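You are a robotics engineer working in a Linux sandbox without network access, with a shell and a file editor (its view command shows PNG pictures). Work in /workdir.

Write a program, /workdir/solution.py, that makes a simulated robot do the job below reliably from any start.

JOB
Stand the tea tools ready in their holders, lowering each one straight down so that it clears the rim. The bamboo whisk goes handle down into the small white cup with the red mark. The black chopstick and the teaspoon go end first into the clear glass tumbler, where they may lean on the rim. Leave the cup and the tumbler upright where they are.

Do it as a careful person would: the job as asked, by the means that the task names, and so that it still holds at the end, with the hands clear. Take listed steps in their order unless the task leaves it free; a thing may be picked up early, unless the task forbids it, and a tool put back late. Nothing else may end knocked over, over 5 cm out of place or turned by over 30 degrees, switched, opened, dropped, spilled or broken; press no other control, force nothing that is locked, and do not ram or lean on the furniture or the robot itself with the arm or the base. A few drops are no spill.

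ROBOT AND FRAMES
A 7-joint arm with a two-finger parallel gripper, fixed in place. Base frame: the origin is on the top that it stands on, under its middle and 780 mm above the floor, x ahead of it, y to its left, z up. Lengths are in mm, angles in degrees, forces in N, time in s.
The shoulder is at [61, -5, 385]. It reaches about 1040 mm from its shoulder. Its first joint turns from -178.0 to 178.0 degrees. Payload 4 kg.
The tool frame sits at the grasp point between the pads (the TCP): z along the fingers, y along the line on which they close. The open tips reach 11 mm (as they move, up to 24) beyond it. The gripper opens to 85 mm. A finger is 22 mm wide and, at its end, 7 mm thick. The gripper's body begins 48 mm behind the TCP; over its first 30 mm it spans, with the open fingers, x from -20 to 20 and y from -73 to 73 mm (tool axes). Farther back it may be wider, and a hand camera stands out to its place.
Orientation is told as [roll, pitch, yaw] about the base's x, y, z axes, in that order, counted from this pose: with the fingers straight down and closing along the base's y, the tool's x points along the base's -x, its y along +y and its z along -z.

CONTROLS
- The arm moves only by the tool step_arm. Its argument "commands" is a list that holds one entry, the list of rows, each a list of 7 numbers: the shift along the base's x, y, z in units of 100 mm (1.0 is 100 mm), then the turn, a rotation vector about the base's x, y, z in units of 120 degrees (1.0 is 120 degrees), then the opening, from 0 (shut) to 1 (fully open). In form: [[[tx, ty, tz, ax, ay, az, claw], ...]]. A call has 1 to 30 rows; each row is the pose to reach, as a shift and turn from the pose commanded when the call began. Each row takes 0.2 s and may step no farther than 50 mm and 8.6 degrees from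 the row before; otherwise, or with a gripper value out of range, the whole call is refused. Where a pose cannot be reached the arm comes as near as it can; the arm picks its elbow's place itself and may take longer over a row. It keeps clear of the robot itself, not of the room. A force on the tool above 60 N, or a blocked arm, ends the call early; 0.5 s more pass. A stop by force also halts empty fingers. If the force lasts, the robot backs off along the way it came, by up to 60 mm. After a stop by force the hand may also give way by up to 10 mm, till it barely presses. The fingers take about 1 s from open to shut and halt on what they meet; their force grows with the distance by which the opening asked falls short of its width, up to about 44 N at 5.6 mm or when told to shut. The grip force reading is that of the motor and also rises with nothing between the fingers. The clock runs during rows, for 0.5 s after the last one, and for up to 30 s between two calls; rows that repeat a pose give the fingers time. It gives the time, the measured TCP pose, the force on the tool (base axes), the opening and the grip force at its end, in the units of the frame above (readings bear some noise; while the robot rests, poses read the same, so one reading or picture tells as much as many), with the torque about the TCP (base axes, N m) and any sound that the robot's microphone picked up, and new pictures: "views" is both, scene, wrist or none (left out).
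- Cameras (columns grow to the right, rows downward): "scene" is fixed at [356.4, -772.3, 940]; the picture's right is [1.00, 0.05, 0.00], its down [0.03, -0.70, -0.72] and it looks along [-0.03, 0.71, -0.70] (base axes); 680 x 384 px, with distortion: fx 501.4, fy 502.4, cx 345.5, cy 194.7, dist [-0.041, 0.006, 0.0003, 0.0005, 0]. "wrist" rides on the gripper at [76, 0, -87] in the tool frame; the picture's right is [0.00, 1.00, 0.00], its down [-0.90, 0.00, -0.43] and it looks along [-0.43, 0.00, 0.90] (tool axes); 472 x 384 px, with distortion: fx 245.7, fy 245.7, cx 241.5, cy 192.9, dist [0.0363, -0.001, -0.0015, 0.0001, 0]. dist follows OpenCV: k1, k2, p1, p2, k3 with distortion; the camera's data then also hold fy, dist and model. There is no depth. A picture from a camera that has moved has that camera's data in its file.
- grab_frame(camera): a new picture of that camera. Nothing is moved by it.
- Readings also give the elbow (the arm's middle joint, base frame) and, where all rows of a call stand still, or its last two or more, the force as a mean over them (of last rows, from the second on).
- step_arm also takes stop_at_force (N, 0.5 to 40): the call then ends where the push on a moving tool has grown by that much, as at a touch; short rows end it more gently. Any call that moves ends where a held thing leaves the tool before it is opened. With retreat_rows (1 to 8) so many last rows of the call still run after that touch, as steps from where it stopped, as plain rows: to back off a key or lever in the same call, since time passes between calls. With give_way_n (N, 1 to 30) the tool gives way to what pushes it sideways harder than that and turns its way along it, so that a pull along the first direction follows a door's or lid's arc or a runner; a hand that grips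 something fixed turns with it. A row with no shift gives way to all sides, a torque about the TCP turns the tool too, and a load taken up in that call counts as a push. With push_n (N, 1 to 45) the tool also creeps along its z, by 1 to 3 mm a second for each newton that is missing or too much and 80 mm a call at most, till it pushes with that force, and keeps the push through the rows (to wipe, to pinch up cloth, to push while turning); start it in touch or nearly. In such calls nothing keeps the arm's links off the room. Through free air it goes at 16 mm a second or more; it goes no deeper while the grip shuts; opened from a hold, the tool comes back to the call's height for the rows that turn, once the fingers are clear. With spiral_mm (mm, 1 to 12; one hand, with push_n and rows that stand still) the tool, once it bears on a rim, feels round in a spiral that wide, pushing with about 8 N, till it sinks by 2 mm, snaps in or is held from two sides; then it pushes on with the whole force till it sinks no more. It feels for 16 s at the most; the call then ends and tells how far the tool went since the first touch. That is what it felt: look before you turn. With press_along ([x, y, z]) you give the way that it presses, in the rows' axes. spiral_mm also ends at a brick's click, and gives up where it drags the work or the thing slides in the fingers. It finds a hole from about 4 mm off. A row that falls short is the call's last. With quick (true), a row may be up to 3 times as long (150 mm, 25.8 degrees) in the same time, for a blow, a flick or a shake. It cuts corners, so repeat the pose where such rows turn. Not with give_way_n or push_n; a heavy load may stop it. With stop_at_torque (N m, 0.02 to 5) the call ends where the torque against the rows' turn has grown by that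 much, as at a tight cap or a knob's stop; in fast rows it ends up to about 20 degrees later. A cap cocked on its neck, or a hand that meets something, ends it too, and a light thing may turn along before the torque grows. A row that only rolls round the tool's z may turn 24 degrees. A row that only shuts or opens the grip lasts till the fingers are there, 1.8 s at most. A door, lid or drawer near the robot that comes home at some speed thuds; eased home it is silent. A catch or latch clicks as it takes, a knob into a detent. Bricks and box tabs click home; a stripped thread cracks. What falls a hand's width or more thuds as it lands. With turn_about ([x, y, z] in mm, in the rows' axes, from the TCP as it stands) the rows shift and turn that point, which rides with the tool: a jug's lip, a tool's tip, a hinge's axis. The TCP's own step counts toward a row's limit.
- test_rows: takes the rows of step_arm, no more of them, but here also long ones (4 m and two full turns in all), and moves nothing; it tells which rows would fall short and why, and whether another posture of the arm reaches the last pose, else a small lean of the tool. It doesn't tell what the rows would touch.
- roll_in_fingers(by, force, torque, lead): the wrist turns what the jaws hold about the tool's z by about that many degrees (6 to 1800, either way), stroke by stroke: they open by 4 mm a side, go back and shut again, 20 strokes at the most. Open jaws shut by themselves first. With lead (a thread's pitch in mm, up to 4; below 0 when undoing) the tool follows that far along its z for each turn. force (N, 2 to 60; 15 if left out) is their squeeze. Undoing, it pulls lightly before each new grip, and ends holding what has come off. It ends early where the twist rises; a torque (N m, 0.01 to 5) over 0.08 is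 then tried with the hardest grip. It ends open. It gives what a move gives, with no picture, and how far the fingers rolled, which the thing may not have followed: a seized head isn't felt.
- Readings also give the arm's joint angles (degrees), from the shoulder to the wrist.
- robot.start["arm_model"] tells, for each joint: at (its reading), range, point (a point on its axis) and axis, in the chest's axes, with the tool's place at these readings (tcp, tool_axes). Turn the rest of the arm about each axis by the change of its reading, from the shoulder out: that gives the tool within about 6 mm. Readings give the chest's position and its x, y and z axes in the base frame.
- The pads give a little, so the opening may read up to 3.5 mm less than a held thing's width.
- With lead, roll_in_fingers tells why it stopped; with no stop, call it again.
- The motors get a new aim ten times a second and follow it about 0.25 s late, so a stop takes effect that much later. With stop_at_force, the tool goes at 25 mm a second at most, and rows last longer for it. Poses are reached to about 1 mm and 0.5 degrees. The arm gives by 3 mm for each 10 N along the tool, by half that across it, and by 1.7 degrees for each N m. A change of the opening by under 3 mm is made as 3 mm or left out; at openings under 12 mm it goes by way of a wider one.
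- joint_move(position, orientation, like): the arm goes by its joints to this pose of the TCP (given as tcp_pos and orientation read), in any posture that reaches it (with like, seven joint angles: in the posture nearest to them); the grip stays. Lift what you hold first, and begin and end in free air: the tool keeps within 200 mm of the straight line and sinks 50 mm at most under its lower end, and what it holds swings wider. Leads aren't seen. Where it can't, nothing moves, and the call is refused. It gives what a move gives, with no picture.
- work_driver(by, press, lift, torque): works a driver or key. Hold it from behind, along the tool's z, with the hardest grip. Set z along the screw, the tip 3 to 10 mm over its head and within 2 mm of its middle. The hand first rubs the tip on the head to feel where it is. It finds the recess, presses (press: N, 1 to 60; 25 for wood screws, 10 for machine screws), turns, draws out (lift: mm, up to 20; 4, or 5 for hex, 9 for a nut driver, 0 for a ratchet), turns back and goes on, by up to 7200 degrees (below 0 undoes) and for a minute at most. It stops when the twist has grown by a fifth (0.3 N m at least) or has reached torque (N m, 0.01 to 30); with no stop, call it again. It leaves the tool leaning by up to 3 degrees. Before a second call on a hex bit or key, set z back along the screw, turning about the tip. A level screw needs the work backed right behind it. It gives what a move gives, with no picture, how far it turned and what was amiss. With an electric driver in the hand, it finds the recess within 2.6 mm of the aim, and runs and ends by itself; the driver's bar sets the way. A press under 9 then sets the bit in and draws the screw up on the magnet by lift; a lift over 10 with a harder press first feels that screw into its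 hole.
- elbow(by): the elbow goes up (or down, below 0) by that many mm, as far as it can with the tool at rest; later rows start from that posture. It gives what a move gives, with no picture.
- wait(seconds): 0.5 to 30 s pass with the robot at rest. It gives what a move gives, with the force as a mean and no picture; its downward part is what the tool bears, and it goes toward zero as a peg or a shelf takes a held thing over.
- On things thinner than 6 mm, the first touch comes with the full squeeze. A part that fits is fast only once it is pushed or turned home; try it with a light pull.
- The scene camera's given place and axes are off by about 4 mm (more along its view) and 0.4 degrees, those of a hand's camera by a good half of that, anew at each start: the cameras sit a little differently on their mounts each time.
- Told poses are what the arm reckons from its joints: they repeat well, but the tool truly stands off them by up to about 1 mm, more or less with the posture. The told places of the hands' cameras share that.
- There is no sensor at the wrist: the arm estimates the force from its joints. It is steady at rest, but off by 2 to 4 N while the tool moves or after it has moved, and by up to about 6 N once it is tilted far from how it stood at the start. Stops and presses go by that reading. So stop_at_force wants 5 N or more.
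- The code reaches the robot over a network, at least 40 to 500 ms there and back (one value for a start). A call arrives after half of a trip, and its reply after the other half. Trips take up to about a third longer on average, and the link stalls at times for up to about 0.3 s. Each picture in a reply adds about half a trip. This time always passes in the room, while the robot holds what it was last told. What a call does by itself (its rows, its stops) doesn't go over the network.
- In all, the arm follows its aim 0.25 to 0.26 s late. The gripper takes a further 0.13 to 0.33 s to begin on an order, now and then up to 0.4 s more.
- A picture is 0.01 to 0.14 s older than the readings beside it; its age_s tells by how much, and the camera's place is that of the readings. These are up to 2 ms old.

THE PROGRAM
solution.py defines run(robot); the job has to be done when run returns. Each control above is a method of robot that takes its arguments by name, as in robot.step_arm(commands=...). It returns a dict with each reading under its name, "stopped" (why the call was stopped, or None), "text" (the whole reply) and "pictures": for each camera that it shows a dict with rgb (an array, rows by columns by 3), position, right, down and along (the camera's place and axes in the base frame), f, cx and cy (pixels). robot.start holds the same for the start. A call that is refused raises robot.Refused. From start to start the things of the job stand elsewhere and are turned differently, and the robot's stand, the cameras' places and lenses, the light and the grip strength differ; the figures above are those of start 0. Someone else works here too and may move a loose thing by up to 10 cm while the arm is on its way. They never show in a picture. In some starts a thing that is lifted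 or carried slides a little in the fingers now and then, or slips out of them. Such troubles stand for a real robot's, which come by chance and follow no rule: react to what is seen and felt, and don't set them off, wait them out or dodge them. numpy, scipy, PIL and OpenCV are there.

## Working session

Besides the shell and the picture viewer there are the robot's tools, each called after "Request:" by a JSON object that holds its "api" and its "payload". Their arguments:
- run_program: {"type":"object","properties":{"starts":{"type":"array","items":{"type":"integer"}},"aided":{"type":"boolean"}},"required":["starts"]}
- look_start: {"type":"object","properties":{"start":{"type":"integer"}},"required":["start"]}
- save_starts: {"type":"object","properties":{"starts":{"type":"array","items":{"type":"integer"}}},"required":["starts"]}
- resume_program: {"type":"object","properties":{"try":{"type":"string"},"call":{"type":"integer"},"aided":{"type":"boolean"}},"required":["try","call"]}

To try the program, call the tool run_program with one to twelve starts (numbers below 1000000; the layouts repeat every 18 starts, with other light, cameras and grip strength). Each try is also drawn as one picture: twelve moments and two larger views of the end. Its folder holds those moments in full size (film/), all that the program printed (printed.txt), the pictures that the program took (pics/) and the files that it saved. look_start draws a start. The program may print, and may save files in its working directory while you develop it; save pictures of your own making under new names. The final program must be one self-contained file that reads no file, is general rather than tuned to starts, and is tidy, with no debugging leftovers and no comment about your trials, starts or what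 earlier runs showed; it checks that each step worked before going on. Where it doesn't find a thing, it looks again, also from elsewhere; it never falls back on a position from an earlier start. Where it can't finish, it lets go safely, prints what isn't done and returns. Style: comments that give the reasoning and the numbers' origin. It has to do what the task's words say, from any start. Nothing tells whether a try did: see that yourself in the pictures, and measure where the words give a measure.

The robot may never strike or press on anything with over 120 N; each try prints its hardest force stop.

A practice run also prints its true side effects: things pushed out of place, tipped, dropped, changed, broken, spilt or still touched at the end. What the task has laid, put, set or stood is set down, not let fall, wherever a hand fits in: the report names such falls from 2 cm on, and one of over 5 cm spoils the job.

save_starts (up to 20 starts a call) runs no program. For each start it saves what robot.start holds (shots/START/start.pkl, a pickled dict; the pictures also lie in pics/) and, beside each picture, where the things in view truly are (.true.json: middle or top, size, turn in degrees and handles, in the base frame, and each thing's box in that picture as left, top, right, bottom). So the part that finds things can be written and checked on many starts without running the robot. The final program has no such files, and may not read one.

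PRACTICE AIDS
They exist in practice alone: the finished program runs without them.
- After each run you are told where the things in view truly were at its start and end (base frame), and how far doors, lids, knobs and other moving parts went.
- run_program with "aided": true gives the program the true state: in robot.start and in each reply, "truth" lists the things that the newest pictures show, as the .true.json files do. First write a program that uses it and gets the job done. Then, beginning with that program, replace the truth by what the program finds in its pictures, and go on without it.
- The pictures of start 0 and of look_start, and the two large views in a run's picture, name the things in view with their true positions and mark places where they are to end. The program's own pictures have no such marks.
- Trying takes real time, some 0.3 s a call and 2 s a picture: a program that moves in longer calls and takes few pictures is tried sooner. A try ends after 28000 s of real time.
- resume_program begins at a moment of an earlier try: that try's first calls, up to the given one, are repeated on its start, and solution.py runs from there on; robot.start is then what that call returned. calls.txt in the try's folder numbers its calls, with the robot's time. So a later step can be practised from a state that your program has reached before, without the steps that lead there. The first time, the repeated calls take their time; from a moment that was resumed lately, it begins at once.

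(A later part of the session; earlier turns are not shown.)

Request:
{"api": "run_program", "payload": {"starts": [262,263,264,265,266,267,500017,123457,888881,42424,700033,999983]}}

```text
start 262: the program ran to its end; ended at 530 s after 410 calls; force stops 0; side effects: none; picture: runs/037_start262/film.png
truly, at the start (base frame, mm): bamboo whisk middle [502.0, 69.0, 54.0], turned 107.0 degrees; sake cup top [667.0, 243.0, 5.0], turned -68.0 degrees; teaspoon middle [529.0, -11.0, 7.0], turned 44.0 degrees; chopstick middle [340.0, -9.0, 4.0], turned -131.0 degrees; plastic cup middle [574.0, 175.0, 146.0], turned -135.0 degrees; plastic cup middle [574.0, 175.0, 141.0], turned -135.0 degrees; plastic cup middle [574.0, 175.0, 136.0], turned -135.0 degrees; plastic cup middle [574.0, 175.0, 131.0], turned -135.0 degrees; plastic cup middle [574.0, 175.0, 126.0], turned -135.0 degrees; plastic cup middle [574.0, 175.0, 121.0], turned -135.0 degrees; plastic cup middle [574.0, 175.0, 116.0], turned -135.0 degrees; plastic cup middle [574.0, 175.0, 111.0], turned -135.0 degrees; plastic cup middle [574.0, 175.0, 106.0], turned -135.0 degrees; plastic cup middle [574.0, 175.0, 101.0], turned -135.0 degrees; plastic cup middle [574.0, 175.0, 96.0], turned -135.0 degrees; plastic cup middle [574.0, 175.0, 92.0], turned -135.0 degrees
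truly, at the end (base frame, mm): bamboo whisk middle [667.0, 247.0, 59.0], turned 105.0 degrees; sake cup top [667.0, 243.0, 5.0], turned -68.0 degrees; teaspoon middle [403.0, -93.0, 68.0], turned -121.0 degrees; tumbler top [393.0, -103.0, 12.0], turned 134.0 degrees; chopstick middle [357.0, -83.0, 102.0], turned -28.0 degrees; tumbler middle [393.0, -103.0, 46.0], turned 134.0 degrees; steel mixing bowl middle [578.0, -266.0, 49.0], turned -135.0 degrees; small dish middle [633.0, -33.0, 12.0], turned -65.0 degrees; plastic cup middle [574.0, 175.0, 146.0], turned -135.0 degrees; plastic cup middle [574.0, 175.0, 141.0], turned -135.0 degrees; plastic cup middle [574.0, 175.0, 136.0], turned -135.0 degrees; plastic cup middle [574.0, 175.0, 131.0], turned -135.0 degrees; plastic cup middle [574.0, 175.0, 126.0], turned -135.0 degrees; plastic cup middle [574.0, 175.0, 121.0], turned -135.0 degrees; plastic cup middle [574.0, 175.0, 116.0], turned -135.0 degrees; plastic cup middle [574.0, 175.0, 111.0], turned -135.0 degrees
truly, parts that move: kettle lid turns from 0 (shut) to 82 (open) degrees: -0 at the start, -0 to -0 on the way, -0 at the end; kettle switch turns from 0 (shut) to 14 (open) degrees: 0 at the start, 0 to 0 on the way, 0 at the end
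The chopstick needs another attempt: it seems to have been moved.
The chopstick needs another attempt: the move ended early (stopped in row 3: the held thing left the tool; the commanded pose is now the measured one).
The whisk stands in the cup.
The chopstick stands in the tumbler.
The teaspoon stands in the tumbler.

start 263: the program ran to its end; ended at 754 s after 565 calls; force stops 0; side effects: none; picture: runs/037_start263/film.png
truly, at the start (base frame, mm): bamboo whisk middle [454.0, 99.0, 54.0], turned 107.0 degrees; sake cup top [734.0, 195.0, 5.0], turned 3.0 degrees; teaspoon middle [477.0, -41.0, 7.0], turned -117.0 degrees; tumbler top [369.0, -154.0, 12.0], turned 140.0 degrees; chopstick middle [310.0, -20.0, 4.0], turned 55.0 degrees; steel mixing bowl middle [578.0, -266.0, 49.0], turned -135.0 degrees; tumbler middle [369.0, -154.0, 46.0], turned 140.0 degrees; small dish middle [633.0, -33.0, 12.0], turned -65.0 degrees; small dish middle [698.0, -96.0, 12.0], turned -135.0 degrees; plastic cup middle [574.0, 175.0, 146.0], turned -135.0 degrees; plastic glove middle [390.0, -473.0, 1.0], its own corners [[354.0, -334.0, 0.0], [237.0, -449.0, 1.0], [411.0, -615.0, 6.0], [544.0, -462.0, 6.0]], 100% lying open; plastic glove middle [383.0, -472.0, 0.0], its own corners [[289.0, -340.0, 0.0], [223.0, -484.0, 1.0], [420.0, -616.0, 0.0], [547.0, -442.0, 0.0]], 100% lying open; plastic cup middle [574.0, 175.0, 141.0], turned -135.0 degrees; plastic cup middle [574.0, 175.0, 136.0], turned -135.0 degrees; plastic cup middle [574.0, 175.0, 131.0], turned -135.0 degrees; plastic cup middle [574.0, 175.0, 126.0], turned -135.0 degrees
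truly, at the end (base frame, mm): bamboo whisk middle [737.0, 194.0, 59.0], turned -83.0 degrees; sake cup top [734.0, 195.0, 5.0], turned 3.0 degrees; teaspoon middle [372.0, -122.0, 80.0], turned -102.0 degrees; tumbler top [369.0, -154.0, 12.0], turned 140.0 degrees; chopstick middle [411.0, -154.0, 106.0], turned 2.0 degrees; tumbler middle [369.0, -154.0, 46.0], turned 140.0 degrees; steel mixing bowl middle [578.0, -266.0, 49.0], turned -135.0 degrees; plastic glove middle [196.0, -241.0, 2.0], its own corners [[163.0, -123.0, 0.0], [53.0, -215.0, 0.0], [121.0, -340.0, 16.0], [316.0, -269.0, 10.0]], 100% lying open; plastic glove middle [195.0, -252.0, 0.0], its own corners [[141.0, -126.0, 0.0], [49.0, -239.0, 0.0], [126.0, -366.0, 1.0], [329.0, -324.0, 0.0]], 100% lying open; small dish middle [633.0, -33.0, 12.0], turned -65.0 degrees; small dish middle [698.0, -96.0, 12.0], turned -135.0 degrees; plastic glove middle [383.0, -472.0, 0.0], its own corners [[289.0, -340.0, 0.0], [223.0, -484.0, 1.0], [420.0, -616.0, 0.0], [547.0, -442.0, 0.0]], 100% lying open; plastic glove middle [390.0, -473.0, 1.0], its own corners [[354.0, -334.0, 0.0], [237.0, -449.0, 1.0], [411.0, -615.0, 6.0], [544.0, -462.0, 6.0]], 100% lying open; plastic cup middle [574.0, 175.0, 146.0], turned -135.0 degrees; plastic cup middle [574.0, 175.0, 141.0], turned -135.0 degrees; plastic cup middle [574.0, 175.0, 136.0], turned -135.0 degrees
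truly, parts that move: kettle lid turns from 0 (shut) to 82 (open) degrees: -0 at the start, -0 to -0 on the way, -0 at the end; kettle switch turns from 0 (shut) to 14 (open) degrees: 0 at the start, 0 to 0 on the way, 0 at the end
The whisk needs another attempt: it seems to have been moved.
The whisk needs another attempt: it seems to have been moved.
The whisk stands in the cup.
The chopstick stands in the tumbler.
The teaspoon stands in the tumbler.

start 264: the program ran to its end; ended at 427 s after 337 calls; force stops 0; side effects: none; picture: runs/037_start264/film.png
truly, at the start (base frame, mm): bamboo whisk middle [518.0, 35.0, 54.0], turned 128.0 degrees; sake cup top [670.0, 247.0, 5.0], turned 121.0 degrees; teaspoon middle [473.0, -108.0, 7.0], turned -122.0 degrees; chopstick middle [320.0, 5.0, 4.0], turned -132.0 degrees; plastic cup middle [574.0, 175.0, 146.0], turned -135.0 degrees; plastic cup middle [574.0, 175.0, 141.0], turned -135.0 degrees; plastic cup middle [574.0, 175.0, 136.0], turned -135.0 degrees; plastic cup middle [574.0, 175.0, 131.0], turned -135.0 degrees; plastic cup middle [574.0, 175.0, 126.0], turned -135.0 degrees; plastic cup middle [574.0, 175.0, 121.0], turned -135.0 degrees; plastic cup middle [574.0, 175.0, 116.0], turned -135.0 degrees; plastic cup middle [574.0, 175.0, 111.0], turned -135.0 degrees; plastic cup middle [574.0, 175.0, 106.0], turned -135.0 degrees; plastic cup middle [574.0, 175.0, 101.0], turned -135.0 degrees; plastic cup middle [574.0, 175.0, 96.0], turned -135.0 degrees; plastic cup middle [574.0, 175.0, 92.0], turned -135.0 degrees
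truly, at the end (base frame, mm): bamboo whisk middle [668.0, 250.0, 59.0], turned 128.0 degrees; sake cup top [670.0, 247.0, 5.0], turned 121.0 degrees; teaspoon middle [406.0, -4.0, 80.0], turned -95.0 degrees; tumbler top [407.0, -36.0, 12.0], turned -177.0 degrees; chopstick middle [365.0, -40.0, 102.0], turned 3.0 degrees; tumbler middle [407.0, -36.0, 46.0], turned -177.0 degrees; plastic cup middle [574.0, 175.0, 146.0], turned -135.0 degrees; plastic cup middle [574.0, 175.0, 141.0], turned -135.0 degrees; plastic cup middle [574.0, 175.0, 136.0], turned -135.0 degrees; plastic cup middle [574.0, 175.0, 131.0], turned -135.0 degrees; plastic cup middle [574.0, 175.0, 126.0], turned -135.0 degrees; plastic cup middle [574.0, 175.0, 121.0], turned -135.0 degrees; plastic cup middle [574.0, 175.0, 116.0], turned -135.0 degrees; small dish middle [633.0, -33.0, 12.0], turned -65.0 degrees; plastic cup middle [574.0, 175.0, 111.0], turned -135.0 degrees; plastic cup middle [574.0, 175.0, 106.0], turned -135.0 degrees
truly, parts that move: kettle lid turns from 0 (shut) to 82 (open) degrees: -0 at the start, -0 to -0 on the way, -0 at the end; kettle switch turns from 0 (shut) to 14 (open) degrees: 0 at the start, 0 to 0 on the way, 0 at the end
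The whisk stands in the cup.
The chopstick stands in the tumbler.
The teaspoon stands in the tumbler.

start 265: the program ran to its end; ended at 511 s after 362 calls; force stops 0; side effects: none; picture: runs/037_start265/film.png
truly, at the start (base frame, mm): bamboo whisk middle [673.0, 214.0, 54.0], turned 53.0 degrees; sake cup top [746.0, 419.0, 5.0], turned -32.0 degrees; teaspoon middle [583.0, 185.0, 7.0], turned 155.0 degrees; chopstick middle [424.0, 33.0, 4.0], turned -45.0 degrees; steel mixing bowl middle [719.0, -125.0, 49.0], turned -135.0 degrees; plastic glove middle [525.0, -330.0, 0.0], its own corners [[430.0, -198.0, 0.0], [364.0, -343.0, 1.0], [562.0, -474.0, 0.0], [689.0, -301.0, 0.0]], 100% lying open; plastic glove middle [531.0, -332.0, 1.0], its own corners [[496.0, -193.0, 0.0], [379.0, -307.0, 1.0], [552.0, -473.0, 6.0], [686.0, -321.0, 6.0]], 100% lying open; plastic glove middle [337.0, -99.0, 2.0], its own corners [[304.0, 18.0, 0.0], [194.0, -74.0, 0.0], [263.0, -199.0, 16.0], [457.0, -127.0, 10.0]], 100% lying open; plastic glove middle [336.0, -111.0, 0.0], its own corners [[282.0, 16.0, 0.0], [191.0, -98.0, 0.0], [268.0, -224.0, 1.0], [471.0, -182.0, 0.0]], 100% lying open; tumbler middle [470.0, 109.0, 46.0], turned -7.0 degrees; small dish middle [775.0, 109.0, 12.0], turned -65.0 degrees
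truly, at the end (base frame, mm): bamboo whisk middle [747.0, 416.0, 59.0], turned 130.0 degrees; sake cup top [746.0, 419.0, 5.0], turned -32.0 degrees; teaspoon middle [476.0, 98.0, 68.0], turned 116.0 degrees; tumbler top [469.0, 109.0, 12.0], turned -7.0 degrees; chopstick middle [437.0, 81.0, 105.0], turned -147.0 degrees; tumbler middle [469.0, 109.0, 46.0], turned -7.0 degrees; steel mixing bowl middle [719.0, -125.0, 49.0], turned -135.0 degrees; small dish middle [775.0, 109.0, 12.0], turned -65.0 degrees; plastic cup middle [715.0, 317.0, 146.0], turned -135.0 degrees; plastic cup middle [715.0, 317.0, 141.0], turned -135.0 degrees; plastic cup middle [715.0, 317.0, 136.0], turned -135.0 degrees; plastic cup middle [715.0, 317.0, 131.0], turned -135.0 degrees; plastic cup middle [715.0, 317.0, 126.0], turned -135.0 degrees; plastic cup middle [715.0, 317.0, 121.0], turned -135.0 degrees; plastic cup middle [715.0, 317.0, 116.0], turned -135.0 degrees; plastic cup middle [715.0, 317.0, 111.0], turned -135.0 degrees
truly, parts that move: kettle switch turns from 0 (shut) to 14 (open) degrees: 0 at the start, 0 to 0 on the way, 0 at the end; kitchen scale tare button slides from 0 (shut) to 2 (open) mm: -0 at the start, -0 to -0 on the way, -0 at the end; kettle lid turns from 0 (shut) to 82 (open) degrees: -0 at the start, -0 to -0 on the way, -0 at the end
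The whisk needs another attempt: it seems to have been moved.
The whisk stands in the cup.
The chopstick stands in the tumbler.
The teaspoon stands in the tumbler.

start 266: the program ran to its end; ended at 472 s after 330 calls; force stops 0; side effects: none; picture: runs/037_start266/film.png
truly, at the start (base frame, mm): bamboo whisk middle [499.0, 81.0, 54.0], turned -126.0 degrees; sake cup top [672.0, 269.0, 5.0], turned 163.0 degrees; teaspoon middle [474.0, -23.0, 7.0], turned -66.0 degrees; chopstick middle [339.0, -28.0, 4.0], turned -135.0 degrees; steel mixing bowl middle [578.0, -266.0, 49.0], turned -135.0 degrees; plastic glove middle [383.0, -472.0, 0.0], its own corners [[289.0, -340.0, 0.0], [223.0, -484.0, 1.0], [421.0, -616.0, 0.0], [548.0, -442.0, 0.0]], 100% lying open; plastic glove middle [390.0, -473.0, 1.0], its own corners [[354.0, -334.0, 0.0], [237.0, -448.0, 1.0], [411.0, -614.0, 6.0], [544.0, -462.0, 6.0]], 100% lying open; tumbler middle [390.0, -153.0, 46.0], turned -132.0 degrees; plastic glove middle [195.0, -252.0, 0.0], its own corners [[141.0, -126.0, 0.0], [49.0, -239.0, 0.0], [126.0, -366.0, 1.0], [329.0, -324.0, 0.0]], 100% lying open; plastic glove middle [196.0, -241.0, 2.0], its own corners [[163.0, -123.0, 0.0], [53.0, -215.0, 0.0], [122.0, -340.0, 16.0], [316.0, -269.0, 10.0]], 100% lying open
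truly, at the end (base frame, mm): bamboo whisk middle [674.0, 270.0, 59.0], turned -115.0 degrees; sake cup top [672.0, 269.0, 5.0], turned 163.0 degrees; teaspoon middle [393.0, -140.0, 67.0], turned -103.0 degrees; tumbler top [390.0, -153.0, 12.0], turned -132.0 degrees; chopstick middle [431.0, -148.0, 103.0], turned -177.0 degrees; tumbler middle [390.0, -153.0, 46.0], turned -132.0 degrees; plastic glove middle [196.0, -241.0, 2.0], its own corners [[163.0, -123.0, 0.0], [53.0, -215.0, 0.0], [122.0, -340.0, 16.0], [316.0, -269.0, 10.0]], 100% lying open; plastic glove middle [195.0, -252.0, 0.0], its own corners [[141.0, -126.0, 0.0], [49.0, -239.0, 0.0], [126.0, -366.0, 1.0], [329.0, -324.0, 0.0]], 100% lying open; steel mixing bowl middle [578.0, -266.0, 49.0], turned -135.0 degrees; plastic cup middle [574.0, 175.0, 146.0], turned -135.0 degrees; plastic cup middle [574.0, 175.0, 141.0], turned -135.0 degrees; plastic cup middle [574.0, 175.0, 136.0], turned -135.0 degrees; plastic cup middle [574.0, 175.0, 131.0], turned -135.0 degrees; plastic cup middle [574.0, 175.0, 126.0], turned -135.0 degrees; plastic cup middle [574.0, 175.0, 121.0], turned -135.0 degrees; plastic cup middle [574.0, 175.0, 116.0], turned -135.0 degrees
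truly, parts that move: kettle switch turns from 0 (shut) to 14 (open) degrees: 0 at the start, 0 to 0 on the way, 0 at the end; kettle lid turns from 0 (shut) to 82 (open) degrees: -0 at the start, -0 to -0 on the way, -0 at the end
The whisk stands in the cup.
The chopstick stands in the tumbler.
The teaspoon stands in the tumbler.

start 267: the program ran to its end; ended at 610 s after 480 calls; force stops 0; side effects: none; picture: runs/037_start267/film.png
truly, at the start (base frame, mm): bamboo whisk middle [441.0, -27.0, 54.0], turned 1.0 degrees; sake cup top [692.0, 253.0, 5.0], turned -119.0 degrees; teaspoon middle [509.0, -56.0, 7.0], turned -135.0 degrees; chopstick middle [339.0, -28.0, 4.0], turned -135.0 degrees; plastic cup middle [574.0, 175.0, 146.0], turned -135.0 degrees; plastic cup middle [574.0, 175.0, 141.0], turned -135.0 degrees; plastic cup middle [574.0, 175.0, 136.0], turned -135.0 degrees; plastic cup middle [574.0, 175.0, 131.0], turned -135.0 degrees; plastic cup middle [574.0, 175.0, 126.0], turned -135.0 degrees; plastic cup middle [574.0, 175.0, 121.0], turned -135.0 degrees; plastic cup middle [574.0, 175.0, 116.0], turned -135.0 degrees; plastic cup middle [574.0, 175.0, 111.0], turned -135.0 degrees; plastic cup middle [574.0, 175.0, 106.0], turned -135.0 degrees; plastic cup middle [574.0, 175.0, 101.0], turned -135.0 degrees; plastic cup middle [574.0, 175.0, 96.0], turned -135.0 degrees; plastic cup middle [574.0, 175.0, 92.0], turned -135.0 degrees
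truly, at the end (base frame, mm): bamboo whisk middle [691.0, 249.0, 59.0], turned 1.0 degrees; sake cup top [692.0, 253.0, 5.0], turned -119.0 degrees; teaspoon middle [351.0, -112.0, 68.0], turned 33.0 degrees; chopstick middle [324.0, -87.0, 103.0], turned -34.0 degrees; plastic glove middle [196.0, -241.0, 2.0], its own corners [[163.0, -123.0, 0.0], [53.0, -215.0, 0.0], [122.0, -340.0, 16.0], [316.0, -269.0, 10.0]], 100% lying open; plastic glove middle [195.0, -252.0, 0.0], its own corners [[141.0, -126.0, 0.0], [49.0, -239.0, 0.0], [126.0, -366.0, 1.0], [329.0, -324.0, 0.0]], 100% lying open; tumbler middle [362.0, -105.0, 46.0], turned -107.0 degrees; kitchen scale middle [-11.0, -456.0, 9.0], turned -132.0 degrees; plastic glove middle [383.0, -472.0, 0.0], its own corners [[289.0, -340.0, 0.0], [223.0, -484.0, 1.0], [421.0, -616.0, 0.0], [548.0, -442.0, 0.0]], 100% lying open; plastic glove middle [390.0, -473.0, 1.0], its own corners [[354.0, -334.0, 0.0], [237.0, -448.0, 1.0], [411.0, -614.0, 6.0], [544.0, -462.0, 6.0]], 100% lying open
truly, parts that move: kettle switch turns from 0 (shut) to 14 (open) degrees: 0 at the start, 0 to 0 on the way, 0 at the end; kettle lid turns from 0 (shut) to 82 (open) degrees: -0 at the start, -0 to -0 on the way, -0 at the end; kitchen scale tare button slides from 0 (shut) to 2 (open) mm: -0 at the start, -0 to -0 on the way, -0 at the end
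The chopstick needs another attempt: the move ended early (stopped in row 7: the held thing left the tool; the commanded pose is now the measured one).
The chopstick needs another attempt: the move ended early (stopped in row 3: the held thing left the tool; the commanded pose is now the measured one).
The teaspoon needs another attempt: the move ended early (stopped in row 3: the held thing left the tool; the commanded pose is now the measured one).
The whisk stands in the cup.
The chopstick stands in the tumbler.
The teaspoon stands in the tumbler.

start 500017: the program ran to its end; ended at 434 s after 331 calls; force stops 0; side effects: none; picture: runs/037_start500017/film.png
truly, at the start (base frame, mm): bamboo whisk middle [673.0, 214.0, 54.0], turned 53.0 degrees; sake cup top [746.0, 419.0, 5.0], turned -32.0 degrees; teaspoon middle [583.0, 185.0, 7.0], turned 155.0 degrees; tumbler top [469.0, 109.0, 12.0], turned -7.0 degrees; chopstick middle [424.0, 33.0, 4.0], turned -45.0 degrees
truly, at the end (base frame, mm): bamboo whisk middle [749.0, 420.0, 59.0], turned -13.0 degrees; sake cup top [746.0, 419.0, 5.0], turned -32.0 degrees; teaspoon middle [476.0, 98.0, 67.0], turned 116.0 degrees; tumbler top [469.0, 109.0, 12.0], turned -7.0 degrees; chopstick middle [435.0, 83.0, 104.0], turned -150.0 degrees; tumbler middle [470.0, 109.0, 46.0], turned -7.0 degrees; plastic cup middle [715.0, 317.0, 146.0], turned -135.0 degrees; plastic cup middle [715.0, 317.0, 141.0], turned -135.0 degrees; plastic cup middle [715.0, 317.0, 136.0], turned -135.0 degrees; plastic cup middle [715.0, 317.0, 131.0], turned -135.0 degrees; plastic cup middle [715.0, 317.0, 126.0], turned -135.0 degrees; plastic cup middle [715.0, 317.0, 121.0], turned -135.0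 degrees; plastic cup middle [715.0, 317.0, 116.0], turned -135.0 degrees; plastic cup middle [715.0, 317.0, 111.0], turned -135.0 degrees; plastic cup middle [715.0, 317.0, 106.0], turned -135.0 degrees; plastic cup middle [715.0, 317.0, 101.0], turned -135.0 degrees
truly, parts that move: kettle lid turns from 0 (shut) to 82 (open) degrees: -0 at the start, -0 to -0 on the way, -0 at the end; kettle switch turns from 0 (shut) to 14 (open) degrees: 0 at the start, 0 to 0 on the way, 0 at the end; kitchen scale tare button slides from 0 (shut) to 2 (open) mm: -0 at the start, -0 to -0 on the way, -0 at the end
The whisk stands in the cup.
The chopstick stands in the tumbler.
The teaspoon stands in the tumbler.

start 123457: the program ran to its end; ended at 608 s after 381 calls; force stops 0; side effects: none; picture: runs/037_start123457/film.png
truly, at the start (base frame, mm): bamboo whisk middle [673.0, 214.0, 54.0], turned 53.0 degrees; sake cup top [746.0, 419.0, 5.0], turned -32.0 degrees; teaspoon middle [583.0, 185.0, 7.0], turned 155.0 degrees; tumbler top [470.0, 109.0, 12.0], turned -7.0 degrees; chopstick middle [424.0, 33.0, 4.0], turned -45.0 degrees; tumbler middle [470.0, 109.0, 46.0], turned -7.0 degrees; plastic cup middle [715.0, 316.0, 146.0], turned -135.0 degrees; plastic cup middle [715.0, 316.0, 141.0], turned -135.0 degrees; plastic cup middle [715.0, 316.0, 136.0], turned -135.0 degrees; plastic cup middle [715.0, 316.0, 131.0], turned -135.0 degrees; plastic cup middle [715.0, 316.0, 126.0], turned -135.0 degrees; plastic cup middle [715.0, 316.0, 121.0], turned -135.0 degrees; plastic cup middle [715.0, 316.0, 116.0], turned -135.0 degrees; plastic cup middle [715.0, 316.0, 111.0], turned -135.0 degrees; plastic cup middle [715.0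, 316.0, 106.0], turned -135.0 degrees; plastic cup middle [715.0, 316.0, 101.0], turned -135.0 degrees
truly, at the end (base frame, mm): bamboo whisk middle [747.0, 420.0, 59.0], turned 31.0 degrees; sake cup top [746.0, 419.0, 5.0], turned -32.0 degrees; teaspoon middle [474.0, 97.0, 67.0], turned 110.0 degrees; tumbler top [470.0, 109.0, 12.0], turned -7.0 degrees; chopstick middle [436.0, 83.0, 105.0], turned -150.0 degrees; tumbler middle [470.0, 109.0, 46.0], turned -7.0 degrees; plastic glove middle [337.0, -99.0, 2.0], its own corners [[304.0, 18.0, 0.0], [194.0, -74.0, 0.0], [263.0, -199.0, 16.0], [457.0, -127.0, 10.0]], 100% lying open; plastic glove middle [336.0, -111.0, 0.0], its own corners [[282.0, 16.0, 0.0], [190.0, -98.0, 0.0], [268.0, -224.0, 1.0], [471.0, -182.0, 0.0]], 100% lying open; steel mixing bowl middle [719.0, -125.0, 49.0], turned -135.0 degrees; plastic glove middle [525.0, -331.0, 0.0], its own corners [[430.0, -198.0, 0.0], [364.0, -343.0, 1.0], [562.0, -474.0, 0.0], [689.0, -301.0, 0.0]], 100% lying open; plastic glove middle [531.0, -332.0, 1.0], its own corners [[496.0, -193.0, 0.0], [378.0, -307.0, 1.0], [552.0, -473.0, 6.0], [685.0, -321.0, 6.0]], 100% lying open; small dish middle [775.0, 109.0, 12.0], turned -65.0 degrees; plastic cup middle [715.0, 316.0, 146.0], turned -135.0 degrees; plastic cup middle [715.0, 316.0, 141.0], turned -135.0 degrees; plastic cup middle [715.0, 316.0, 136.0], turned -135.0 degrees; plastic cup middle [715.0, 316.0, 131.0], turned -135.0 degrees
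truly, parts that move: kettle switch turns from 0 (shut) to 14 (open) degrees: 0 at the start, 0 to 0 on the way, 0 at the end; kettle lid turns from 0 (shut) to 82 (open) degrees: -0 at the start, -0 to -0 on the way, -0 at the end; kitchen scale tare button slides from 0 (shut) to 2 (open) mm: -0 at the start, -0 to -0 on the way, -0 at the end
The chopstick needs another attempt: the move ended early (stopped in row 1: the held thing left the tool; the commanded pose is now the measured one).
The whisk stands in the cup.
The chopstick stands in the tumbler.
The teaspoon stands in the tumbler.

start 888881: the program ran to its end; ended at 696 s after 409 calls; force stops 0; side effects: none; picture: runs/037_start888881/film.png
truly, at the start (base frame, mm): bamboo whisk middle [477.0, 96.0, 54.0], turned -159.0 degrees; sake cup top [721.0, 217.0, 5.0], turned -90.0 degrees; teaspoon middle [426.0, -112.0, 7.0], turned -45.0 degrees; tumbler top [355.0, -155.0, 12.0], turned 126.0 degrees; chopstick middle [342.0, -58.0, 4.0], turned -135.0 degrees; steel mixing bowl middle [578.0, -266.0, 49.0], turned -135.0 degrees; tumbler middle [355.0, -155.0, 46.0], turned 126.0 degrees; small dish middle [633.0, -33.0, 12.0], turned -65.0 degrees; small dish middle [698.0, -96.0, 12.0], turned -135.0 degrees; plastic cup middle [574.0, 175.0, 146.0], turned -135.0 degrees; plastic cup middle [574.0, 175.0, 141.0], turned -135.0 degrees; plastic cup middle [574.0, 175.0, 136.0], turned -135.0 degrees; plastic cup middle [574.0, 175.0, 131.0], turned -135.0 degrees; plastic cup middle [574.0, 175.0, 126.0], turned -135.0 degrees; plastic cup middle [574.0, 175.0, 121.0], turned -135.0 degrees; plastic cup middle [574.0, 175.0, 116.0], turned -135.0 degrees
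truly, at the end (base frame, mm): bamboo whisk middle [722.0, 218.0, 59.0], turned -154.0 degrees; sake cup top [721.0, 217.0, 5.0], turned -90.0 degrees; teaspoon middle [367.0, -163.0, 66.0], turned 135.0 degrees; tumbler top [355.0, -155.0, 12.0], turned 126.0 degrees; chopstick middle [315.0, -146.0, 102.0], turned -20.0 degrees; tumbler middle [355.0, -155.0, 46.0], turned 126.0 degrees; steel mixing bowl middle [578.0, -266.0, 49.0], turned -135.0 degrees; plastic glove middle [196.0, -241.0, 2.0], its own corners [[163.0, -123.0, 0.0], [53.0, -215.0, 0.0], [122.0, -340.0, 16.0], [316.0, -269.0, 10.0]], 100% lying open; plastic glove middle [195.0, -252.0, 0.0], its own corners [[141.0, -126.0, 0.0], [49.0, -239.0, 0.0], [126.0, -366.0, 1.0], [329.0, -324.0, 0.0]], 100% lying open; plastic glove middle [383.0, -472.0, 0.0], its own corners [[289.0, -340.0, 0.0], [223.0, -484.0, 1.0], [421.0, -616.0, 0.0], [548.0, -442.0, 0.0]], 100% lying open; plastic glove middle [390.0, -473.0, 1.0], its own corners [[354.0, -334.0, 0.0], [237.0, -448.0, 1.0], [411.0, -614.0, 6.0], [544.0, -462.0, 6.0]], 100% lying open; small dish middle [633.0, -33.0, 12.0], turned -65.0 degrees; small dish middle [698.0, -96.0, 12.0], turned -135.0 degrees
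truly, parts that move: kettle lid turns from 0 (shut) to 82 (open) degrees: -0 at the start, -0 to -0 on the way, -0 at the end; kettle switch turns from 0 (shut) to 14 (open) degrees: 0 at the start, 0 to 0 on the way, 0 at the end
The teaspoon needs another attempt: it seems to have been moved.
The whisk stands in the cup.
The chopstick stands in the tumbler.
The teaspoon stands in the tumbler.

start 42424: the program ran to its end; ended at 569 s after 382 calls; force stops 0; side effects: none; picture: runs/037_start42424/film.png
truly, at the start (base frame, mm): bamboo whisk middle [503.0, 99.0, 54.0], turned 3.0 degrees; sake cup top [640.0, 301.0, 5.0], turned -44.0 degrees; teaspoon middle [451.0, -42.0, 7.0], turned -24.0 degrees; tumbler top [350.0, -151.0, 12.0], turned 60.0 degrees; chopstick middle [339.0, -28.0, 4.0], turned -135.0 degrees; plastic cup middle [574.0, 175.0, 146.0], turned -135.0 degrees; plastic cup middle [574.0, 175.0, 141.0], turned -135.0 degrees; plastic cup middle [574.0, 175.0, 136.0], turned -135.0 degrees; plastic cup middle [574.0, 175.0, 131.0], turned -135.0 degrees; plastic cup middle [574.0, 175.0, 126.0], turned -135.0 degrees; plastic cup middle [574.0, 175.0, 121.0], turned -135.0 degrees; plastic cup middle [574.0, 175.0, 116.0], turned -135.0 degrees; plastic cup middle [574.0, 175.0, 111.0], turned -135.0 degrees; plastic cup middle [574.0, 175.0, 106.0], turned -135.0 degrees; plastic cup middle [574.0, 175.0, 101.0], turned -135.0 degrees; plastic cup middle [574.0, 175.0, 96.0], turned -135.0 degrees
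truly, at the end (base frame, mm): bamboo whisk middle [637.0, 303.0, 59.0], turned 27.0 degrees; sake cup top [640.0, 301.0, 5.0], turned -45.0 degrees; teaspoon middle [358.0, -140.0, 67.0], turned -122.0 degrees; tumbler top [350.0, -151.0, 12.0], turned 60.0 degrees; chopstick middle [315.0, -129.0, 102.0], turned -29.0 degrees; tumbler middle [350.0, -151.0, 46.0], turned 60.0 degrees; plastic glove middle [196.0, -241.0, 2.0], its own corners [[163.0, -123.0, 0.0], [53.0, -215.0, 0.0], [121.0, -340.0, 16.0], [316.0, -269.0, 10.0]], 100% lying open; plastic glove middle [195.0, -252.0, 0.0], its own corners [[141.0, -126.0, 0.0], [49.0, -239.0, 0.0], [126.0, -366.0, 1.0], [329.0, -324.0, 0.0]], 100% lying open; steel mixing bowl middle [578.0, -266.0, 49.0], turned -135.0 degrees; plastic glove middle [383.0, -472.0, 0.0], its own corners [[289.0, -340.0, 0.0], [223.0, -484.0, 1.0], [420.0, -616.0, 0.0], [547.0, -442.0, 0.0]], 100% lying open; plastic glove middle [390.0, -473.0, 1.0], its own corners [[354.0, -334.0, 0.0], [237.0, -449.0, 1.0], [411.0, -615.0, 6.0], [544.0, -462.0, 6.0]], 100% lying open; small dish middle [633.0, -33.0, 12.0], turned -65.0 degrees
truly, parts that move: kettle switch turns from 0 (shut) to 14 (open) degrees: 0 at the start, 0 to 0 on the way, 0 at the end; kettle lid turns from 0 (shut) to 82 (open) degrees: -0 at the start, -0 to -0 on the way, -0 at the end; kitchen scale tare button slides from 0 (shut) to 2 (open) mm: -0 at the start, -0 to -0 on the way, -0 at the end
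The whisk needs another attempt: it seems to have been moved.
The whisk stands in the cup.
The chopstick stands in the tumbler.
The teaspoon stands in the tumbler.

start 700033: the program ran to its end; ended at 560 s after 359 calls; force stops 0; side effects: none; picture: runs/037_start700033/film.png
truly, at the start (base frame, mm): bamboo whisk middle [673.0, 214.0, 54.0], turned 53.0 degrees; sake cup top [746.0, 419.0, 5.0], turned -32.0 degrees; teaspoon middle [583.0, 185.0, 7.0], turned 155.0 degrees; tumbler top [469.0, 109.0, 12.0], turned -7.0 degrees; chopstick middle [424.0, 33.0, 4.0], turned -45.0 degrees; tumbler middle [470.0, 109.0, 46.0], turned -7.0 degrees; plastic cup middle [715.0, 317.0, 146.0], turned -135.0 degrees; plastic cup middle [715.0, 317.0, 141.0], turned -135.0 degrees; plastic cup middle [715.0, 317.0, 136.0], turned -135.0 degrees; plastic cup middle [715.0, 317.0, 131.0], turned -135.0 degrees; plastic cup middle [715.0, 317.0, 126.0], turned -135.0 degrees; plastic cup middle [715.0, 317.0, 121.0], turned -135.0 degrees; plastic cup middle [715.0, 317.0, 116.0], turned -135.0 degrees; plastic cup middle [715.0, 317.0, 111.0], turned -135.0 degrees; plastic cup middle [715.0, 317.0, 106.0], turned -135.0 degrees; plastic cup middle [715.0, 317.0, 101.0], turned -135.0 degrees
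truly, at the end (base frame, mm): bamboo whisk middle [747.0, 415.0, 59.0], turned 28.0 degrees; sake cup top [746.0, 419.0, 5.0], turned -32.0 degrees; teaspoon middle [475.0, 98.0, 68.0], turned 111.0 degrees; tumbler top [469.0, 109.0, 12.0], turned -7.0 degrees; chopstick middle [436.0, 82.0, 104.0], turned -146.0 degrees; tumbler middle [469.0, 109.0, 46.0], turned -7.0 degrees; plastic cup middle [715.0, 317.0, 146.0], turned -135.0 degrees; plastic cup middle [715.0, 317.0, 141.0], turned -135.0 degrees; plastic cup middle [715.0, 317.0, 136.0], turned -135.0 degrees; plastic cup middle [715.0, 317.0, 131.0], turned -135.0 degrees; plastic cup middle [715.0, 317.0, 126.0], turned -135.0 degrees; plastic cup middle [715.0, 317.0, 121.0], turned -135.0 degrees; plastic cup middle [715.0, 317.0, 116.0], turned -135.0 degrees; plastic cup middle [715.0, 317.0, 111.0], turned -135.0 degrees; plastic cup middle [715.0, 317.0, 106.0], turned -135.0 degrees; plastic cup middle [715.0, 317.0, 101.0], turned -135.0 degrees
truly, parts that move: kettle lid turns from 0 (shut) to 82 (open) degrees: -0 at the start, -0 to -0 on the way, -0 at the end; kettle switch turns from 0 (shut) to 14 (open) degrees: 0 at the start, 0 to 0 on the way, 0 at the end; kitchen scale tare button slides from 0 (shut) to 2 (open) mm: -0 at the start, -0 to -0 on the way, -0 at the end
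The chopstick needs another attempt: it seems to have been moved.
The whisk stands in the cup.
The chopstick stands in the tumbler.
The teaspoon stands in the tumbler.

start 999983: the program ran to its end; ended at 583 s after 393 calls; force stops 0; side effects: none; picture: runs/037_start999983/film.png
truly, at the start (base frame, mm): bamboo whisk middle [454.0, 99.0, 54.0], turned 107.0 degrees; sake cup top [734.0, 195.0, 5.0], turned 3.0 degrees; teaspoon middle [477.0, -41.0, 7.0], turned -117.0 degrees; tumbler top [369.0, -154.0, 12.0], turned 140.0 degrees; chopstick middle [310.0, -20.0, 4.0], turned 55.0 degrees; plastic cup middle [574.0, 175.0, 146.0], turned -135.0 degrees; plastic cup middle [574.0, 175.0, 141.0], turned -135.0 degrees; plastic cup middle [574.0, 175.0, 136.0], turned -135.0 degrees; plastic cup middle [574.0, 175.0, 131.0], turned -135.0 degrees; plastic cup middle [574.0, 175.0, 126.0], turned -135.0 degrees; plastic cup middle [574.0, 175.0, 121.0], turned -135.0 degrees; plastic cup middle [574.0, 175.0, 116.0], turned -135.0 degrees; plastic cup middle [574.0, 175.0, 111.0], turned -135.0 degrees; plastic cup middle [574.0, 175.0, 106.0], turned -135.0 degrees; plastic cup middle [574.0, 175.0, 101.0], turned -135.0 degrees; plastic cup middle [574.0, 175.0, 96.0], turned -135.0 degrees
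truly, at the end (base frame, mm): bamboo whisk middle [735.0, 195.0, 59.0], turned 67.0 degrees; sake cup top [734.0, 195.0, 5.0], turned 3.0 degrees; teaspoon middle [374.0, -138.0, 70.0], turned -92.0 degrees; tumbler top [369.0, -154.0, 12.0], turned 140.0 degrees; chopstick middle [411.0, -159.0, 106.0], turned 3.0 degrees; tumbler middle [369.0, -154.0, 46.0], turned 140.0 degrees; plastic cup middle [574.0, 175.0, 146.0], turned -135.0 degrees; plastic cup middle [574.0, 175.0, 141.0], turned -135.0 degrees; plastic cup middle [574.0, 175.0, 136.0], turned -135.0 degrees; plastic cup middle [574.0, 175.0, 131.0], turned -135.0 degrees; plastic cup middle [574.0, 175.0, 126.0], turned -135.0 degrees; plastic cup middle [574.0, 175.0, 121.0], turned -135.0 degrees; plastic cup middle [574.0, 175.0, 116.0], turned -135.0 degrees; plastic cup middle [574.0, 175.0, 111.0], turned -135.0 degrees; plastic cup middle [574.0, 175.0, 106.0], turned -135.0 degrees; plastic glove middle [196.0, -241.0, 2.0], its own corners [[163.0, -123.0, 0.0], [53.0, -215.0, 0.0], [121.0, -340.0, 16.0], [316.0, -269.0, 10.0]], 100% lying open
truly, parts that move: kettle switch turns from 0 (shut) to 14 (open) degrees: 0 at the start, 0 to 0 on the way, 0 at the end; kettle lid turns from 0 (shut) to 82 (open) degrees: -0 at the start, -0 to -0 on the way, -0 at the end
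The whisk stands in the cup.
The chopstick stands in the tumbler.
The teaspoon stands in the tumbler.
```

View /workdir/runs/037_start267/film.png

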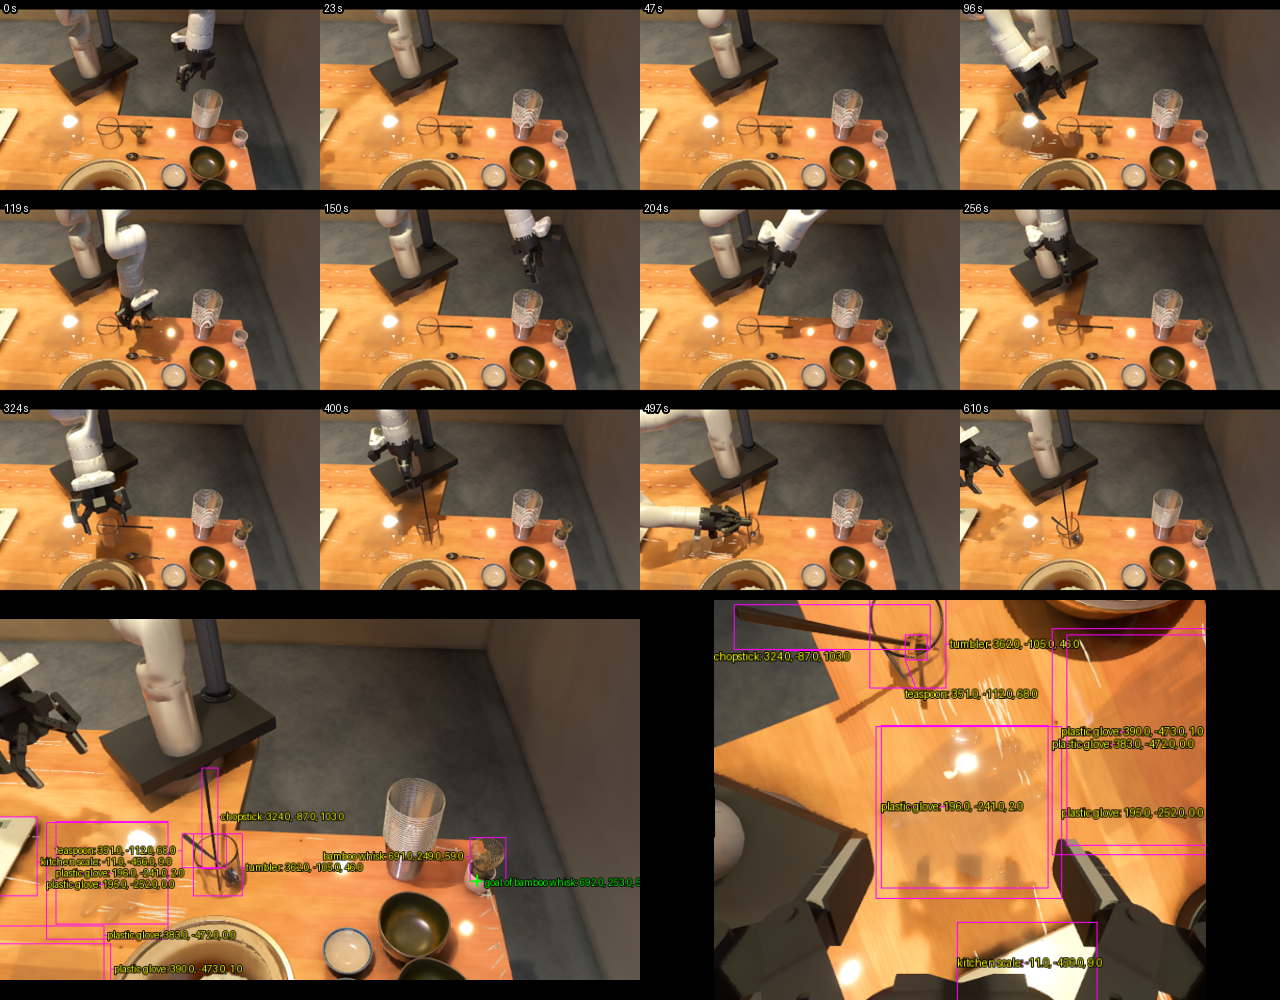

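```bash
cd /workdir; md5sum solution.py dev/final_036.py runs/037_start267/solution.py; echo slips: $(cat runs/03[67]_start*/printed.txt | grep -c "left the tool\|slipped") in $(grep -l "left the tool\|slipped" runs/03[67]_start*/printed.txt | wc -l); echo moved: $(cat runs/03[67]_start*/printed.txt | grep -c "been moved") in $(grep -l "been moved" runs/03[67]_start*/printed.txt | wc -l); grep -l "NOT DONE" runs/03[67]_start*/printed.txt; for d in runs/03[67]_start*; do s=${d##*start}; n=$(ls -d runs/*_start$s | wc -l); [ $n -gt 1 ] && echo "repeat $s"; echo $((s%18)); done | sort -nu | tr '\n' ' '
```

```text
9f0bb440a3354aa8ff13da54212f8123  solution.py
9f0bb440a3354aa8ff13da54212f8123  dev/final_036.py
9f0bb440a3354aa8ff13da54212f8123  runs/037_start267/solution.py
slips: 7 in 5
moved: 13 in 12
0 1 2 3 4 5 6 7 8 9 10 11 12 13 14 15 16 17 
```

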